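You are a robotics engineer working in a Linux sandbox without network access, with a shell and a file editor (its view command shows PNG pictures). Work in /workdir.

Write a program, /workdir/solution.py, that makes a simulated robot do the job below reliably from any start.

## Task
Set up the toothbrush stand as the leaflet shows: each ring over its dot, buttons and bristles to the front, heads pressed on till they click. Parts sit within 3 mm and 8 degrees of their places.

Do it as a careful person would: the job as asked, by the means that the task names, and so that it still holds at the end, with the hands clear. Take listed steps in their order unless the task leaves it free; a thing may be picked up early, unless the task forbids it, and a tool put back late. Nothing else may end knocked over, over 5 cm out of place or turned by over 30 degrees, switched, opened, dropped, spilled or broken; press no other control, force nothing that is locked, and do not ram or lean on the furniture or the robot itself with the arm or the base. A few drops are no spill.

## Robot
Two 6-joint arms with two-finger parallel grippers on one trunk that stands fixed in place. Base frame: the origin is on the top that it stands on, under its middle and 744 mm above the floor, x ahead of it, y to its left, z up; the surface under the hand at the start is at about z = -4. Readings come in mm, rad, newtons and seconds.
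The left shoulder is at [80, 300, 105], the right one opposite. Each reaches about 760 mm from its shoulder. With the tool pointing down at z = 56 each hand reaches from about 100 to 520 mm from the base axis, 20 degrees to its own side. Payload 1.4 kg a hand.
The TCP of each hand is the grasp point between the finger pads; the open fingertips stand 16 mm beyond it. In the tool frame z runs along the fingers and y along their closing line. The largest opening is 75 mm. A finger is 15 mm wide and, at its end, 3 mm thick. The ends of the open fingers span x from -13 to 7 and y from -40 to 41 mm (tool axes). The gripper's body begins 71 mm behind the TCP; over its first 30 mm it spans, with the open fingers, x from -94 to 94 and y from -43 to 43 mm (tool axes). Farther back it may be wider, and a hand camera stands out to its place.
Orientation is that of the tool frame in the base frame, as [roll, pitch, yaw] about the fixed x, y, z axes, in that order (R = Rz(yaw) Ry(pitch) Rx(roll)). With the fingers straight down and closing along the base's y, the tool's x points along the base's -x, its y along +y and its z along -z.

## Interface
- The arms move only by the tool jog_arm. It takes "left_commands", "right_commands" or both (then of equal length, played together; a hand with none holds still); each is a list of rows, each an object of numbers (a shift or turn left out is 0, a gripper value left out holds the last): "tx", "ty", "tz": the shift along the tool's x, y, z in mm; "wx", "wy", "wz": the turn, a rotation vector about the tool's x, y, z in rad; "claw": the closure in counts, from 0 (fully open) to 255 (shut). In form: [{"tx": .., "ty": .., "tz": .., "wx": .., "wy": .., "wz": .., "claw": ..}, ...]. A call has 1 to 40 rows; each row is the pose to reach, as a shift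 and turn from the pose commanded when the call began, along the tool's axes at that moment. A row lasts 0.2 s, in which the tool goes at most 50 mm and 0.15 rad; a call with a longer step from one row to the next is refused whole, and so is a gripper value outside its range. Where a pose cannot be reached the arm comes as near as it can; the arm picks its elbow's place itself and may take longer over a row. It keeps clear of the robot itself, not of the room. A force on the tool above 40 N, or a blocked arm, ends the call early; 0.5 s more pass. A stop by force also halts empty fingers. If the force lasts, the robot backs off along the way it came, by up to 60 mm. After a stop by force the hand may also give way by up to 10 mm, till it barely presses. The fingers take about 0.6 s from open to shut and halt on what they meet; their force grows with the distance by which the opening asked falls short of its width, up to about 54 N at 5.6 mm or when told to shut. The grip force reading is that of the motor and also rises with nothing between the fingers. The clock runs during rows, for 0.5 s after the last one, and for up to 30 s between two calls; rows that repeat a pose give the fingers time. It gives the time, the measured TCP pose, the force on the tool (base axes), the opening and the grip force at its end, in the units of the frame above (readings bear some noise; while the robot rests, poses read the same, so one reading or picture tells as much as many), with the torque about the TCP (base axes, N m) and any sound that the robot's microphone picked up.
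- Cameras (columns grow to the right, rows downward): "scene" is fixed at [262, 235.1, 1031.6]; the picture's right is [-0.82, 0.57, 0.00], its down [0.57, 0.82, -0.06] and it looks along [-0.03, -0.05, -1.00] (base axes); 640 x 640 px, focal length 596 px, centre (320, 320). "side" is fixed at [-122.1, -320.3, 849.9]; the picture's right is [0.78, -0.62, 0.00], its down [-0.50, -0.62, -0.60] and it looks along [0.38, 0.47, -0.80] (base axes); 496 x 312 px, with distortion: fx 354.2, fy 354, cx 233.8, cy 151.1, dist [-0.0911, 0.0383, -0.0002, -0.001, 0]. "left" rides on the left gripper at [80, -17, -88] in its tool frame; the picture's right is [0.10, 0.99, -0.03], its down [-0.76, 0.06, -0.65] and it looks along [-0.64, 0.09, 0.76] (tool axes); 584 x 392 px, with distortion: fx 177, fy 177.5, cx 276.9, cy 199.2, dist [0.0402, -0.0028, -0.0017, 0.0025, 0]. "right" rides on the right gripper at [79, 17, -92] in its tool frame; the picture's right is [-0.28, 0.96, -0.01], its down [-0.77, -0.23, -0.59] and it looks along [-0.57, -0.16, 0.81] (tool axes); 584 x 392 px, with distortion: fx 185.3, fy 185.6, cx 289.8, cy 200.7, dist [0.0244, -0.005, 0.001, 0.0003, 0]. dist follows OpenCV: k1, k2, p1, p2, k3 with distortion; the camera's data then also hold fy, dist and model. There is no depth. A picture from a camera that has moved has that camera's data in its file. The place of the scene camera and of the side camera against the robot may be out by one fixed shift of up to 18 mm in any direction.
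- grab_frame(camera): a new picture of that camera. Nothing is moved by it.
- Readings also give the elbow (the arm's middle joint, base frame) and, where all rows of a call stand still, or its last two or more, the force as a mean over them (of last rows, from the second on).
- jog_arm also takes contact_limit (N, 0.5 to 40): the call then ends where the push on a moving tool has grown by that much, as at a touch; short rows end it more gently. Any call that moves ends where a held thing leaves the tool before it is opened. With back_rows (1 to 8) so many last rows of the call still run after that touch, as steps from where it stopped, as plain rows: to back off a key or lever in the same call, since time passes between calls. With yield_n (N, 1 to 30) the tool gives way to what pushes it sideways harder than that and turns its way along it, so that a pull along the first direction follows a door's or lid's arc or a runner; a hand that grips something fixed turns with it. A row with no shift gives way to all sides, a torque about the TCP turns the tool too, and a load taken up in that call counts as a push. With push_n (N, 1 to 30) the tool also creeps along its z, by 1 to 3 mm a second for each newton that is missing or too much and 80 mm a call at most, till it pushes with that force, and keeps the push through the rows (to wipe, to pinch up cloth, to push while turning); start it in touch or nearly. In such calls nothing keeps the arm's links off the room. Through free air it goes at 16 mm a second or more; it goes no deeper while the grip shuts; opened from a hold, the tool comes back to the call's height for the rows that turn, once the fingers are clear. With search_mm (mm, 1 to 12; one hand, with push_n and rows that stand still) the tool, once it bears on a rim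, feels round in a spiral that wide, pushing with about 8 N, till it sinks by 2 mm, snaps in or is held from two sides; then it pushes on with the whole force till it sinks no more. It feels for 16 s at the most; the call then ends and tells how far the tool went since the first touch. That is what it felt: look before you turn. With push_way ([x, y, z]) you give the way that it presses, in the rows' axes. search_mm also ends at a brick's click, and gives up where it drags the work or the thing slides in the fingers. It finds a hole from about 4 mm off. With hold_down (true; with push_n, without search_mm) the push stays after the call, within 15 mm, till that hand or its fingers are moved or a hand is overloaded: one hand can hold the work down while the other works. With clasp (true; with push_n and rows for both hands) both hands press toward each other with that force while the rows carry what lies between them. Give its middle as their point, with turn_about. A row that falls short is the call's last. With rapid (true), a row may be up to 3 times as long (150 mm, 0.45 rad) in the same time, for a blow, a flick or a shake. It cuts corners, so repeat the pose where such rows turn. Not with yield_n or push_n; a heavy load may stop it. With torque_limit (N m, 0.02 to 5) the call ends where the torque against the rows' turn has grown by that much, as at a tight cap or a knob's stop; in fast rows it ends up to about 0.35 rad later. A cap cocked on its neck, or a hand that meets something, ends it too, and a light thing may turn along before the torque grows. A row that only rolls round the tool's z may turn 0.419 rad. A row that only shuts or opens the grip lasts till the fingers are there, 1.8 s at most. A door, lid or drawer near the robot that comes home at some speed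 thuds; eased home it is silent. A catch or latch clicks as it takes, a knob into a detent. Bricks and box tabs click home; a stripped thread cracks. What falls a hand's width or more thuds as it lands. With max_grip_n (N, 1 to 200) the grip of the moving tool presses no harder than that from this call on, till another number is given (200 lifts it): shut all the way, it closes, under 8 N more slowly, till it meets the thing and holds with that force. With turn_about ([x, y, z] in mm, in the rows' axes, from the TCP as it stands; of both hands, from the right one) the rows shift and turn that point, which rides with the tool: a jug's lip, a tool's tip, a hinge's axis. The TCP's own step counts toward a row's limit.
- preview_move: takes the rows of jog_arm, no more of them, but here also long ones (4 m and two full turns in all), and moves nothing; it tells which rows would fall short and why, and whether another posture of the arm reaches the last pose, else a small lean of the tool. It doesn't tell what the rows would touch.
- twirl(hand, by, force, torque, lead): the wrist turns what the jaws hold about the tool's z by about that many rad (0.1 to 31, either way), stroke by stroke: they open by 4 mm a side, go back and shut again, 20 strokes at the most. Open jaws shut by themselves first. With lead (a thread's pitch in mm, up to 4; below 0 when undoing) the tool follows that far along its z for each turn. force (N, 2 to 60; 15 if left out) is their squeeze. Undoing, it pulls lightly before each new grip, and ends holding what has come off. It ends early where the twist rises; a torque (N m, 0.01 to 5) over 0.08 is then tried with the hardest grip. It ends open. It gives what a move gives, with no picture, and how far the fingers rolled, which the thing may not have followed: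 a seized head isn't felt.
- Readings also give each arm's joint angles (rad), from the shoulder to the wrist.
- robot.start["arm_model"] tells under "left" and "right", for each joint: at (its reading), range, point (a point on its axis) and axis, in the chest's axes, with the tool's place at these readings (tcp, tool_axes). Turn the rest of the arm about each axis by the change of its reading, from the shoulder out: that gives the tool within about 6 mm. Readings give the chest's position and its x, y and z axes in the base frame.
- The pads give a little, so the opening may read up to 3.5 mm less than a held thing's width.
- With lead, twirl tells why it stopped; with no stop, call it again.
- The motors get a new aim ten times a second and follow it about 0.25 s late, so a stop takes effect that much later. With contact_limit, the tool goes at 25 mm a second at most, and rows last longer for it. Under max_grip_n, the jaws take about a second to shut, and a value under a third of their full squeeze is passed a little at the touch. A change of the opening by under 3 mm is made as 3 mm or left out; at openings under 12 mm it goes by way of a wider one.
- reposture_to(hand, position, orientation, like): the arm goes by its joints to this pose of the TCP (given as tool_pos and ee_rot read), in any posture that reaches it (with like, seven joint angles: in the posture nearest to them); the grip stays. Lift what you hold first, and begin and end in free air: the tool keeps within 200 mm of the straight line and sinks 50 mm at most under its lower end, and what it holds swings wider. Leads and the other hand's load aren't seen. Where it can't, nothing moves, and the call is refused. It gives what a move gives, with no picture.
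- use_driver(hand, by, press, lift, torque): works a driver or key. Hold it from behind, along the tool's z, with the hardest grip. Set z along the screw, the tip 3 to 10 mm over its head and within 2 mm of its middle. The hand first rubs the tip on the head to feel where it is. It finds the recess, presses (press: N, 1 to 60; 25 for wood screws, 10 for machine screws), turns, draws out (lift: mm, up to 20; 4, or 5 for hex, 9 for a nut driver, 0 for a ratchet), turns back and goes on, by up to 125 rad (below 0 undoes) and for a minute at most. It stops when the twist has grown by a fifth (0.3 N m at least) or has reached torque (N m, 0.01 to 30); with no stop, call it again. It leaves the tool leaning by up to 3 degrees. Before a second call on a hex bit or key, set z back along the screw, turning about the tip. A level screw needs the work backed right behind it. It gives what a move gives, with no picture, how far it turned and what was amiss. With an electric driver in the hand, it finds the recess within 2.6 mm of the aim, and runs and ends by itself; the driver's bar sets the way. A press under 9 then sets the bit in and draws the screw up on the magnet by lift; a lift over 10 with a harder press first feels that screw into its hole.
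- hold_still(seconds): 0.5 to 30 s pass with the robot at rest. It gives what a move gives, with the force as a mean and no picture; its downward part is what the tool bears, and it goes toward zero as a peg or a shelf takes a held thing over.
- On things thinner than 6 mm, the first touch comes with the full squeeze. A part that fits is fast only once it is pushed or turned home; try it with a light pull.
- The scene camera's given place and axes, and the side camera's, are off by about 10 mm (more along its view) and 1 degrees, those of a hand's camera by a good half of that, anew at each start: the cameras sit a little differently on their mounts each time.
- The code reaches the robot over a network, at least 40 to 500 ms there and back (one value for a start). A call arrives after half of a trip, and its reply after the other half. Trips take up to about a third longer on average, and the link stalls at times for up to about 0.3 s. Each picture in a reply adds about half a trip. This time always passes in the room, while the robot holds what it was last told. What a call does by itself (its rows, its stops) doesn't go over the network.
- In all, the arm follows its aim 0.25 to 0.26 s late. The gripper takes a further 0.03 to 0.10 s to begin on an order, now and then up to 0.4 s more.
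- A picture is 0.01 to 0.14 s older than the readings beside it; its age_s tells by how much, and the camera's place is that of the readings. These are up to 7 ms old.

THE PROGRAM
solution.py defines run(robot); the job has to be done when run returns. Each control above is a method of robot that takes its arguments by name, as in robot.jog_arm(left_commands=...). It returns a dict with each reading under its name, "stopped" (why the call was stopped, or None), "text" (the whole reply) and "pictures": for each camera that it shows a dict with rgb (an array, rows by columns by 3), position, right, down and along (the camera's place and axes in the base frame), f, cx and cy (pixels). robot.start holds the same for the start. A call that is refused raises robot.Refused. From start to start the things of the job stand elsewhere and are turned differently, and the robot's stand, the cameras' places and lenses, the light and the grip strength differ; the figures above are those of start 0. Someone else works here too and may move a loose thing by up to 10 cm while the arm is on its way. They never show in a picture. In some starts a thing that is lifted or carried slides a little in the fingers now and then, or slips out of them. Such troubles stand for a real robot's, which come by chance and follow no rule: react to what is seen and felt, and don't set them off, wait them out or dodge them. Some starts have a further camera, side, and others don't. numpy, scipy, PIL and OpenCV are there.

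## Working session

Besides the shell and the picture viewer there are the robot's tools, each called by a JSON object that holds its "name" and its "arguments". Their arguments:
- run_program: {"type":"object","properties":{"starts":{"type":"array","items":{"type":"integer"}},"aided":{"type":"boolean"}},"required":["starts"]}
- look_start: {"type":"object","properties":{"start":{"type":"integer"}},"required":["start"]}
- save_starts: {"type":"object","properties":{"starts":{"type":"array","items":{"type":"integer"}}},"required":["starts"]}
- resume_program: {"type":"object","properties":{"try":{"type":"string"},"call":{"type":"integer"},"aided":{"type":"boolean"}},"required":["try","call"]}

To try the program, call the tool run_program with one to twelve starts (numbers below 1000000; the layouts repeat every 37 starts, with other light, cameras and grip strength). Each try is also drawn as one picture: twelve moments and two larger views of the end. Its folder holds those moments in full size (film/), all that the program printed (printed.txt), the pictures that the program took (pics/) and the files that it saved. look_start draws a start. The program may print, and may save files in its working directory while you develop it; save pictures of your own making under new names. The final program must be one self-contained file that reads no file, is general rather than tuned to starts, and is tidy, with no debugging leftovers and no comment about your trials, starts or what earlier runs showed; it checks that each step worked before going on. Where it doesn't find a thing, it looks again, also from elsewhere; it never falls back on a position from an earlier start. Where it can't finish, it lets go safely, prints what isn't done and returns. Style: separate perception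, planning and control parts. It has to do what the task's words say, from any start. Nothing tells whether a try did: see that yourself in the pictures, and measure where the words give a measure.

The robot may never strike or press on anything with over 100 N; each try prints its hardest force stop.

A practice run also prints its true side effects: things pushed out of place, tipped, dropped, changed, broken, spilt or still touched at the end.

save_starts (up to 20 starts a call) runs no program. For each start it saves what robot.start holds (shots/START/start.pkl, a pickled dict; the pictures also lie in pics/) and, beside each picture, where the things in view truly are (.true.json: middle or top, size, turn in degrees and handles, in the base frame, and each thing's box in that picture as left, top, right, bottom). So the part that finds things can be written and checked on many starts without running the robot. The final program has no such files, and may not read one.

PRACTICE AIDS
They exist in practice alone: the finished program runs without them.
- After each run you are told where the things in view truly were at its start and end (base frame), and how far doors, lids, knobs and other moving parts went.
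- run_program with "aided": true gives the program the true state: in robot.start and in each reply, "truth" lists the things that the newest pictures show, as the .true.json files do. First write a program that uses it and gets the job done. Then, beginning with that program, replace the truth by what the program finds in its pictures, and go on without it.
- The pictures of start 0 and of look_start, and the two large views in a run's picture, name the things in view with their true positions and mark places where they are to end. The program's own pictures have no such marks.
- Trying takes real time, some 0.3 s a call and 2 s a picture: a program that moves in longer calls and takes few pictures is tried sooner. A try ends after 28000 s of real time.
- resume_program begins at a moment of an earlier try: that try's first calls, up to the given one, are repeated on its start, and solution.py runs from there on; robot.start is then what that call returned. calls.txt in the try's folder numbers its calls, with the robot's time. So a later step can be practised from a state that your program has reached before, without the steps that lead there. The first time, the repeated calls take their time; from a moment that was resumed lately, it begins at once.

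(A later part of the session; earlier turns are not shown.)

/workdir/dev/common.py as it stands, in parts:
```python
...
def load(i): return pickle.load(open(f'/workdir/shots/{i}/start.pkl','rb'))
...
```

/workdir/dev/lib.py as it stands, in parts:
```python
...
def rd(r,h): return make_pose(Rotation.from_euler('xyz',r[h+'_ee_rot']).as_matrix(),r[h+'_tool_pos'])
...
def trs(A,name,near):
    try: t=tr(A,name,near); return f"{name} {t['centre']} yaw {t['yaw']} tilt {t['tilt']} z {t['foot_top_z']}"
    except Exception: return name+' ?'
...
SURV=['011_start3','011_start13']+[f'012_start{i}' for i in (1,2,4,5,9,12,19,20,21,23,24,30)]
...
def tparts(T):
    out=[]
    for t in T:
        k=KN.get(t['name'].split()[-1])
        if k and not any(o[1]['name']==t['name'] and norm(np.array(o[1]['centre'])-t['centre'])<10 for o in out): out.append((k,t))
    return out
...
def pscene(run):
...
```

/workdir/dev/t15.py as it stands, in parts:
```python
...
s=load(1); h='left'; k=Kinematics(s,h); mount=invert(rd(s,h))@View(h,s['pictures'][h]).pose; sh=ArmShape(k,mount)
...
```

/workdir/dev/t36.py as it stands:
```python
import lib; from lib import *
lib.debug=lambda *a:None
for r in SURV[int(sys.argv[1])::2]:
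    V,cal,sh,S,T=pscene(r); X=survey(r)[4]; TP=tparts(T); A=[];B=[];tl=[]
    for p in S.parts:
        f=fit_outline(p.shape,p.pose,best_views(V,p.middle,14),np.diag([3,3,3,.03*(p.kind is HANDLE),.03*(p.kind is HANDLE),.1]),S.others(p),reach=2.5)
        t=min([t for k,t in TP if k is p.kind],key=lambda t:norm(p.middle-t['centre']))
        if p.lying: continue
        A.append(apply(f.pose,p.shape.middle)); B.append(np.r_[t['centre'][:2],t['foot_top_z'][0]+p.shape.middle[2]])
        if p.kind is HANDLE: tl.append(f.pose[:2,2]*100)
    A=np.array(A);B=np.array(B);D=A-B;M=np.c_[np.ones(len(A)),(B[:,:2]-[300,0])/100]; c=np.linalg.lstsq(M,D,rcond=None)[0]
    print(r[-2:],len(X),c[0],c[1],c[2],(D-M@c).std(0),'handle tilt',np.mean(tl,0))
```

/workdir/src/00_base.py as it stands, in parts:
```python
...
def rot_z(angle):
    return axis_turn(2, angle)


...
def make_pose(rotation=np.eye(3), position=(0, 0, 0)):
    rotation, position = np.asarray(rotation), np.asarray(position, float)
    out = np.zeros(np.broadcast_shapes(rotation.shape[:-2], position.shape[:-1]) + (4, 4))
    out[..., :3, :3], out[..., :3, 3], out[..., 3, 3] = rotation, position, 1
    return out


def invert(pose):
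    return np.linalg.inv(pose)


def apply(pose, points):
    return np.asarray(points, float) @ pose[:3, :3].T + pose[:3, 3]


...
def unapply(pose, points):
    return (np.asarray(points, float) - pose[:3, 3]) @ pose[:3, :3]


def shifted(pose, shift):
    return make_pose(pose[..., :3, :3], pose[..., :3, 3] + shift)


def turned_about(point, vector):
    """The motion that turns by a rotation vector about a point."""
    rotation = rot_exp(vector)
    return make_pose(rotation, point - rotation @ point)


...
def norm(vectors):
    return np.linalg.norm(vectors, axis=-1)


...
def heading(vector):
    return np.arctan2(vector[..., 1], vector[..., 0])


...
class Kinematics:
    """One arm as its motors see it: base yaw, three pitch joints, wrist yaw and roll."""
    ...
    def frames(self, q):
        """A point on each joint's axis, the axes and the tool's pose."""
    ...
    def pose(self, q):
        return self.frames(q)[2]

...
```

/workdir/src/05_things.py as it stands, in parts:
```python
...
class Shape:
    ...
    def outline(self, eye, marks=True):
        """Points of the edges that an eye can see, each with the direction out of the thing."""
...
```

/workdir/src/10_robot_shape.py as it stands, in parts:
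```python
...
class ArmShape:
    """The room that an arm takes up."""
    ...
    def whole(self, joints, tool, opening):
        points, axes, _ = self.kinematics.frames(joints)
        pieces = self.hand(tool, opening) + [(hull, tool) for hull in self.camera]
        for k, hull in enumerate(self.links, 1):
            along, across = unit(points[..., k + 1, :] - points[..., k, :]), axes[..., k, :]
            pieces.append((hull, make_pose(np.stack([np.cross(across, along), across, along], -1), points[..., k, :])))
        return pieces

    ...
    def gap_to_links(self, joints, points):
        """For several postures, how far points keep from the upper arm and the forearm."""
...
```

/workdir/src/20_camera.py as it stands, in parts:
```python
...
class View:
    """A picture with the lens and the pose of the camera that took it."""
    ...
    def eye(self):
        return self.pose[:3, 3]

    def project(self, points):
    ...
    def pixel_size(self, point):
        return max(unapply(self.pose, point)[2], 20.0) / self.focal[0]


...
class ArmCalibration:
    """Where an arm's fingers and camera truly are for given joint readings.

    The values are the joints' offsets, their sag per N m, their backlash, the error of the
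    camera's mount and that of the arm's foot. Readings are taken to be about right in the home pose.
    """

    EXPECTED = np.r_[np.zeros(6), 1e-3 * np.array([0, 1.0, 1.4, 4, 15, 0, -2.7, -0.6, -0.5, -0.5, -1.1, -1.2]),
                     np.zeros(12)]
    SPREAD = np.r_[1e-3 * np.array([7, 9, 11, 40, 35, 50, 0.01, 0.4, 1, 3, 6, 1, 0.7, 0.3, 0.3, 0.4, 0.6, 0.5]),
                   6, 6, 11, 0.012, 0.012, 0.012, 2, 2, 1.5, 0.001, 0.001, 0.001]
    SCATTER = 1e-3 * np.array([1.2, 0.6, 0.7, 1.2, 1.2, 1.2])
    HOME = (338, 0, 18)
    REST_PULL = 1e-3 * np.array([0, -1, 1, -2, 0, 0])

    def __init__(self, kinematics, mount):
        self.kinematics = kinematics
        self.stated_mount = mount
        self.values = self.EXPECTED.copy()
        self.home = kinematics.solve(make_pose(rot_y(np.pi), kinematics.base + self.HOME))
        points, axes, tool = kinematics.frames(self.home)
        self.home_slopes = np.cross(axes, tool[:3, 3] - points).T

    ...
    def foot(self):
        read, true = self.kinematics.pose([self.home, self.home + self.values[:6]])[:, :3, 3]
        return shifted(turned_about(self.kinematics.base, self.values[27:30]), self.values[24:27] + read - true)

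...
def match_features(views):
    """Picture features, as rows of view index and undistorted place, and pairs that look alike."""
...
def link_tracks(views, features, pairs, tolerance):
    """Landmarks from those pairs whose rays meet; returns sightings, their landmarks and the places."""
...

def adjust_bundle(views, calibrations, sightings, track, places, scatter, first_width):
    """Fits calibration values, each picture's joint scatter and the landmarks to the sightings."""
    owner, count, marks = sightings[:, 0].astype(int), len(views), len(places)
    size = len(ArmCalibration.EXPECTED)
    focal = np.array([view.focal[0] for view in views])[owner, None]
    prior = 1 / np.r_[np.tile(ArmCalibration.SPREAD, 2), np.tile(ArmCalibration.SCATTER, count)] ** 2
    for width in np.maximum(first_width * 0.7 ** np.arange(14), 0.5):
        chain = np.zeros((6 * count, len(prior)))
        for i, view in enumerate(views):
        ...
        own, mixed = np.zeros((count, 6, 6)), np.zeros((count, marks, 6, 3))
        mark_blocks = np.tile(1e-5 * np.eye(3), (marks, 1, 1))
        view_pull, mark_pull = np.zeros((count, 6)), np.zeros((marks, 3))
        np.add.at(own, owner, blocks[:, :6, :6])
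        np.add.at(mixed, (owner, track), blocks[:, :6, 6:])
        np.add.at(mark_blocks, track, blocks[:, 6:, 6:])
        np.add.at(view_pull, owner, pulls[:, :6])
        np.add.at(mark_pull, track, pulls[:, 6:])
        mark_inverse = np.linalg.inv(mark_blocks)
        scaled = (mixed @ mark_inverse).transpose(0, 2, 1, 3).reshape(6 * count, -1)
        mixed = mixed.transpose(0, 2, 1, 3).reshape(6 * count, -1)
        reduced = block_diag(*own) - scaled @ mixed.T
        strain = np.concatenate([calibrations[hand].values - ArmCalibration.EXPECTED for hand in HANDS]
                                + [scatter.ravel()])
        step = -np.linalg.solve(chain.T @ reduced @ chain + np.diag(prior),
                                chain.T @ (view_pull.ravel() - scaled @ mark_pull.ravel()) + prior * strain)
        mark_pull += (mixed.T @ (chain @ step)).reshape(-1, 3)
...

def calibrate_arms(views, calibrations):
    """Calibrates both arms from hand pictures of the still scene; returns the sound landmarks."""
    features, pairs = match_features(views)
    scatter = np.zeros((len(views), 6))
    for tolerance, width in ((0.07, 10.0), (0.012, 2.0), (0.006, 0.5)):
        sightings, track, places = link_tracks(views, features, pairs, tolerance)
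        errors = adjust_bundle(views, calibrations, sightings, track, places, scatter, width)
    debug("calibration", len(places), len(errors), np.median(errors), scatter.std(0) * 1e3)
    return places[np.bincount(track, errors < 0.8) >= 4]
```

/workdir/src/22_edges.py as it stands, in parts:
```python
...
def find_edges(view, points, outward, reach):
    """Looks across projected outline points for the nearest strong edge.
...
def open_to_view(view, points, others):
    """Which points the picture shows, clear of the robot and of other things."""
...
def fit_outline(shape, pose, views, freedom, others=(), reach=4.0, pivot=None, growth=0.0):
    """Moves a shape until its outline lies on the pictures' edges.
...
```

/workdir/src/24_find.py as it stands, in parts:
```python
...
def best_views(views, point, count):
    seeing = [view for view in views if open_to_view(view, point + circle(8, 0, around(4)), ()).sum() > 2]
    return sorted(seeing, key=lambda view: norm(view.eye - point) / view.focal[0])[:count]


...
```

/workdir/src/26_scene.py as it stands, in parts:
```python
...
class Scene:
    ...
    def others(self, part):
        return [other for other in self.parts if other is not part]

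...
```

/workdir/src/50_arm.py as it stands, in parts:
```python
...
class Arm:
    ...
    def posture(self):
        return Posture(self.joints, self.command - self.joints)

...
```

```bash
cd /workdir/dev && cat > t37.py <<'E'
"BA with the true part poses as extra constraints: which calibration values are systematically off?"
import lib; from lib import *
import inspect
lib.debug=lambda *a:None
src=open('/workdir/src/20_camera.py').read(); src=src[src.index('def adjust_bundle'):src.index('def calibrate_arms')]
src=src.replace("        mark_inverse = np","        EXTRA(own,view_pull)\n        mark_inverse = np")
exec(src,lib.__dict__)
SP=ArmCalibration.SPREAD.copy(); SP[7:11]*=3; SP[27:29]=float(sys.argv[2]); SP[24:27]=5; ArmCalibration.SPREAD=SP
res=[]
for r in SURV[int(sys.argv[1])::2]:
    V,cal,sh,S,T=pscene(r); TP=tparts(T); obs=[[] for v in V]
    for p in S.parts:
        if p.lying: continue
        f=fit_outline(p.shape,p.pose,best_views(V,p.middle,14),np.diag([3,3,3,.02,.02,.1]),S.others(p),reach=2.5)
        t=min([t for k,t in TP if k is p.kind],key=lambda t:norm(p.middle-t['centre']))
        P=make_pose(rot_z(heading(f.pose[:3,0])),np.r_[t['centre'][:2],t['foot_top_z'][0]])
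        for i,v in enumerate(V):
            if v.pixel_size(p.middle)>2.2: continue
            l,o=p.shape.outline(unapply(f.pose,v.eye)); pts=apply(f.pose,l); s=open_to_view(v,pts,S.others(p))
            if s.mean()<.8 or s.sum()<10: continue
            off,ac,w=find_edges(v,pts[s],(o@f.pose[:3,:3].T)[s],1.5); obs[i].append((apply(P,l[s]),v.project(pts[s])+off[:,None]*ac,ac,w*(abs(off)<1.2)*12/s.sum()))
    obs=[[np.concatenate(x) for x in zip(*o)] if o else None for o in obs]; E=[]
    def EXTRA(own,pull):
        E.clear()
        for i,(v,o) in enumerate(zip(V,obs)):
            if o is None: continue
            P,u,ac,w=o; g=((v.project(P[:,None]+.1*np.eye(3))-v.project(P)[:,None])*ac[:,None]).sum(2)/.1; J=np.hstack([-g,np.cross(g,P-v.eye)]); e=((v.project(P)-u)*ac).sum(1)
            own[i]+=J.T@(J*w[:,None]); pull[i]+=J.T@(w*e); E.append(e[w>0])
    lib.EXTRA=EXTRA
    fe,pa=match_features(V); si,tr_,pl=link_tracks(V,fe,pa,.006); sc=np.zeros((len(V),6)); v0=np.array([cal[h].values.copy() for h in HANDS])
    e=lib.adjust_bundle(V,cal,si,tr_,pl,sc,1.5); v1=np.array([cal[h].values for h in HANDS])
    print(r[-2:],np.median(e).round(3),np.median(abs(np.concatenate(E))).round(3),sc.std(0)*1e3,v1[:,24:27].ravel(),v1[:,27:29].ravel()*1e3); res.append((v0,v1,sc,[v.posture.joints for v in V]))
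pickle.dump(res,open(f'cache/t37_{sys.argv[1]}.pkl','wb'))
E
cat > t38.py <<'E'
import pickle,numpy as np
np.set_printoptions(precision=1,suppress=True,linewidth=190)
R=sum([pickle.load(open(f'cache/t37_{i}.pkl','rb')) for i in (0,1)],[]); k=np.r_[[1e3]*18,1,1,1,[1e3]*3,1,1,1,[1e3]*3]
for j in (0,1):
    v=np.vstack([r[j] for r in R])*k; print(v.mean(0)); print(v.std(0))
E
(OMP_NUM_THREADS=1 python3 t37.py 0 .02 > o0.txt & OMP_NUM_THREADS=1 python3 t37.py 1 .02 > o1.txt; wait; cat o0.txt o1.txt; python3 t38.py)
```

```text
t3 0.234 0.337 [1.16 0.27 0.36 0.79 1.02 0.62] [ 1.43 -0.8  -2.34  1.3  -0.9   1.66] [ -2.39 -19.03  -3.06 -22.41]
t1 0.216 0.332 [0.69 0.27 0.31 0.51 0.83 0.57] [ 2.3  -0.07  0.23 -0.07  1.27 -1.15] [ -5.97 -16.99  -6.05 -18.66]
t4 0.246 0.358 [0.72 0.24 0.29 0.48 0.58 0.51] [-0.24 -0.96  0.34  0.92 -0.77  1.7 ] [ -1.11  -6.23  -2.57 -10.43]
t9 0.236 0.394 [0.73 0.32 0.35 0.47 0.65 0.58] [ 2.14  0.03 -2.84  0.87 -0.41 -0.64] [ -2.1  -19.86  -1.79 -20.55]
19 0.22 0.331 [0.72 0.36 0.4  0.62 0.61 0.79] [ 1.21 -1.04  0.43  1.19 -0.24 -1.26] [ -0.14 -12.31  -0.21 -21.67]
21 0.233 0.379 [0.84 0.25 0.27 0.53 0.81 0.55] [ 1.34 -0.29 -4.33  1.04 -0.45 -2.58] [  4.94 -23.18  -1.41 -20.26]
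24 0.245 0.374 [0.58 0.33 0.41 0.65 0.62 0.55] [ 3.11  0.14 -2.97  1.79  0.9  -0.65] [ -2.52 -21.3   -5.29 -16.93]
13 0.238 0.33 [1.15 0.44 0.5  0.61 0.61 0.59] [ 1.43 -0.2  -0.68  1.85  0.69 -2.23] [  0.48 -17.38  -1.41 -22.52]
t2 0.238 0.453 [0.67 0.35 0.41 0.58 0.73 0.53] [0.97 0.24 0.03 1.49 0.51 0.61] [ -2.55  -8.9   -1.08 -14.11]
t5 0.23 0.33 [0.92 0.34 0.38 0.66 0.75 0.8 ] [ 3.33  0.64 -4.3   0.27 -0.36 -2.21] [ -6.09 -28.41  -2.33 -24.62]
12 0.245 0.436 [0.85 0.33 0.41 0.84 1.08 0.67] [-0.24 -1.27 -0.52 -1.63 -0.86  1.42] [  5.46 -14.73  -5.17 -20.08]
20 0.24 0.273 [0.74 0.37 0.42 0.57 0.79 0.76] [-0.09 -0.4  -3.03 -0.04 -0.07 -0.97] [  1.5  -19.86   0.38  -8.79]
23 0.239 0.405 [1.13 0.57 0.42 0.84 1.46 1.42] [ 1.4  -2.45  0.11  0.45  1.57 -0.6 ] [-0.45 -9.18 -3.19 -5.63]
30 0.241 0.364 [0.63 0.4  0.42 0.49 0.57 0.45] [-0.27 -0.77 -2.82 -1.11 -1.02 -0.33] [ -3.18 -15.5   -3.98 -12.23]
[ -0.1   4.2  -6.5   0.4  -0.4 -12.7   0.    1.    1.4   3.7  14.7   0.   -2.6  -0.6  -0.5  -0.5  -0.9  -1.1  -1.5  -1.7   5.2  -0.5   0.5  -2.2   0.    0.    0.   -0.   -0.   -0. ]
[ 5.   4.7  6.2 35.5 24.8 41.3  0.   0.2  0.3  0.9  3.1  0.   0.3  0.1  0.1  0.1  0.2  0.2  3.3  3.4  6.9  6.5  6.7  8.3  0.8  0.8  0.4  0.7  0.7  0.1]
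[ -1.4   3.3  -6.5   0.3  -0.5 -13.1   0.    1.    1.6   3.2  14.6   0.   -2.6  -0.7  -0.5  -0.5  -0.8  -1.1  -1.5  -1.4   4.8  -0.3   0.3  -1.9   0.9  -0.3  -1.1  -1.8 -16.8  -0. ]
[ 6.9  4.6  5.2 35.9 24.5 42.2  0.   0.2  0.8  1.8  2.6  0.   0.3  0.1  0.1  0.2  0.2  0.2  3.3  3.4  6.8  6.4  7.   8.1  1.1  0.8  1.6  2.8  5.7  0.1]
```

```bash
cd /workdir && python3 - <<'E'
import re
p='src/20_camera.py'; s=open(p).read()
s=s.replace("""                     np.zeros(12)]
""","""                     np.zeros(10), -0.017, 0]
""")
s=s.replace("2, 2, 1.5, 0.001, 0.001, 0.001]","2, 2, 1.5, 0.003, 0.005, 0.001]")
s=s.replace("""        self.values = self.EXPECTED.copy()
""","""        self.values = self.EXPECTED.copy()
        self.levelling = np.eye(4)
""")
s=s.replace("""        return shifted(turned_about(self.kinematics.base, self.values[27:30]), self.values[24:27] + read - true)""",
"""        tilt = turned_about(self.kinematics.base, self.values[27:30])
        return self.levelling @ shifted(tilt, self.values[24:27] + read - true)""")
open(p,'w').write(s)
E
cd dev && rm cache/*.pkl && cat > t39.py <<'E'
import lib; from lib import *
s=load(0); k=Kinematics(s,'left'); c=ArmCalibration(k,invert(rd(s,'left'))@View('left',s['pictures']['left']).pose); sh=ArmShape(k,c.mount)
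print(k.limits.T,k.bend)
TOUR=[(0,-.1,1.4,1.3,0,0),(-.4,-.5,1.7,1.4,0,0),(-.9,-.3,1.9,1.3,-1,1.7),(-.2,-.1,1.7,1.4,.9,-.8),(0,-.6,1.7,1.3,0,0),(0,0,1.5,1.57,0,0),(0,-1.2,1.8,1.3,0,0),(0,-1.4,2.2,1.2,0,0),(0,-1,1.2,1.3,0,0),(0,-.6,.6,1.3,0,0)]
for q in np.array(TOUR):
    pc=sh.whole(q,k.pose(q),40); print(q,k.pose(q)[:3,3].round(),k.frames(q)[0][2:5].round().tolist(),[int(sh.gap_to_links(q[None],np.float32(apply(P,h.rim))[None])[0]) for h,P in pc[:10]])
E
python3 t39.py; (OMP_NUM_THREADS=1 python3 t36.py 0 > o0.txt & OMP_NUM_THREADS=1 python3 t36.py 1 > o1.txt; wait; cat o0.txt o1.txt)
```

```text
[[-3.02 -1.54  0.03 -1.54 -1.54 -2.06]
 [ 2.58  2.06  3.05  1.54  1.54  2.06]] 0.24019295766617121
[ 0.  -0.1  1.4  1.3  0.   0. ] [360. 300. 262.] [[54.0, 300.0, 368.0], [274.0, 300.0, 491.0], [312.0, 300.0, 428.0]] [196, 175, 139, 196, 175, 139, 109, 4, 78, 72]
[-0.4 -0.5  1.7  1.4  0.   0. ] [232. 228. 253.] [[-38.0, 342.0, 337.0], [152.0, 261.0, 481.0], [187.0, 246.0, 418.0]] [167, 166, 135, 167, 166, 135, 105, 1, 54, 69]
[-0.9 -0.3  1.9  1.3 -1.   1.7] [328. 226. 288.] [[24.0, 345.0, 357.0], [177.0, 152.0, 410.0], [188.0, 138.0, 338.0]] [161, 140, 104, 163, 142, 107, 75, -8, 67, 42]
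[-0.2 -0.1  1.7  1.4  0.9 -0.8] [257. 107. 265.] [[54.0, 301.0, 368.0], [296.0, 252.0, 420.0], [306.0, 250.0, 347.0]] [166, 145, 109, 167, 146, 111, 80, -18, 53, 47]
[ 0.  -0.6  1.7  1.3  0.   0. ] [252. 300. 280.] [[-69.0, 300.0, 323.0], [122.0, 300.0, 487.0], [172.0, 300.0, 433.0]] [190, 175, 139, 190, 175, 139, 109, 4, 69, 72]
[0.   0.   1.5  1.57 0.   0.  ] [293. 300. 203.] [[80.0, 300.0, 369.0], [320.0, 300.0, 446.0], [326.0, 300.0, 372.0]] [163, 157, 122, 163, 157, 122, 92, -4, 39, 55]
[ 0.  -1.2  1.8  1.3  0.   0. ] [136. 300. 317.] [[-166.0, 300.0, 201.0], [-77.0, 300.0, 437.0], [-7.0, 300.0, 413.0]] [168, 167, 139, 168, 167, 139, 109, 4, 56, 72]
[ 0.  -1.4  2.2  1.2  0.   0. ] [154. 300. 223.] [[-180.0, 300.0, 150.0], [-46.0, 300.0, 363.0], [21.0, 300.0, 333.0]] [90, 90, 90, 90, 90, 90, 93, 4, 3, 19]
[ 0.  -1.   1.2  1.3  0.   0. ] [ 91. 300. 473.] [[-142.0, 300.0, 248.0], [-152.0, 300.0, 500.0], [-78.0, 300.0, 505.0]] [196, 175, 139, 196, 175, 139, 109, 4, 78, 72]
[ 0.  -0.6  0.6  1.3  0.   0. ] [114. 300. 590.] [[-69.0, 300.0, 323.0], [-129.0, 300.0, 568.0], [-58.0, 300.0, 588.0]] [196, 175, 139, 196, 175, 139, 109, 4, 78, 72]
t3 290 [-0.76  1.02 -0.61] [ 0.09 -0.19 -0.17] [0.13 0.25 0.16] [0.64 0.33 0.5 ] handle tilt [ 0.   -0.04]
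t1 345 [-0.64 -0.54 -0.14] [0.14 0.2  0.2 ] [-0.43  0.11  0.37] [0.41 0.36 0.48] handle tilt [-0.14 -0.22]
t4 447 [-0.02  0.78  0.93] [-0.16  0.12  0.98] [-0.04 -0.11  0.04] [0.39 0.36 0.56] handle tilt [-0.78 -0.15]
t9 437 [-1.04  0.05  1.06] [-0.01  0.27  0.05] [-0.31  0.08  0.14] [0.61 0.52 0.51] handle tilt [ 0.09 -0.03]
19 440 [-0.47  0.6  -0.02] [-0.06 -0.38  0.37] [ 0.2   0.24 -0.22] [0.44 0.37 0.43] handle tilt [-0.33  0.15]
21 364 [-0.9   0.24  2.41] [-0.18 -0.17 -0.33] [ 0.01 -0.02 -0.05] [0.6  0.31 0.87] handle tilt [0.42 0.23]
24 515 [-2.31 -0.63  1.08] [ 0.3   0.63 -0.03] [-0.64  0.22  0.39] [0.31 0.46 0.76] handle tilt [ 0.22 -0.22]
13 550 [-1.2  -0.36  0.78] [ 0.6  -0.03 -0.11] [-0.24  0.27  0.01] [0.61 0.57 1.16] handle tilt [ 0.28 -0.43]
t2 461 [-0.23 -0.51  1.03] [0.06 0.13 0.81] [-0.13  0.09 -0.06] [0.4  0.4  0.62] handle tilt [-0.83 -0.15]
t5 358 [-1.59 -0.06  1.58] [-0.01  0.3  -0.5 ] [-0.46  0.04  0.19] [0.67 0.36 0.54] handle tilt [ 0.33 -0.35]
12 438 [ 1.2   1.27 -0.49] [ 0.44 -0.6   0.46] [ 0.54  0.13 -0.11] [0.63 0.26 0.87] handle tilt [-0.24  0.37]
20 426 [-0.51  0.49  2.  ] [-0.09 -0.62  0.44] [0.19 0.02 0.08] [0.46 0.44 0.41] handle tilt [-0.34  0.06]
doubt blue cover [ 106.21 -440.06    3.77] 0.41477549194393126
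23 728 [-1.43  0.54  2.1 ] [-0.51 -0.8   1.  ] [ 0.02 -0.07  0.28] [0.42 1.1  0.96] handle tilt [-0.71  0.06]
30 374 [0.57 0.63 1.44] [0.02 0.48 0.6 ] [-0.37  0.02  0.24] [0.5  0.43 0.47] handle tilt [-0.58 -0.31]
```

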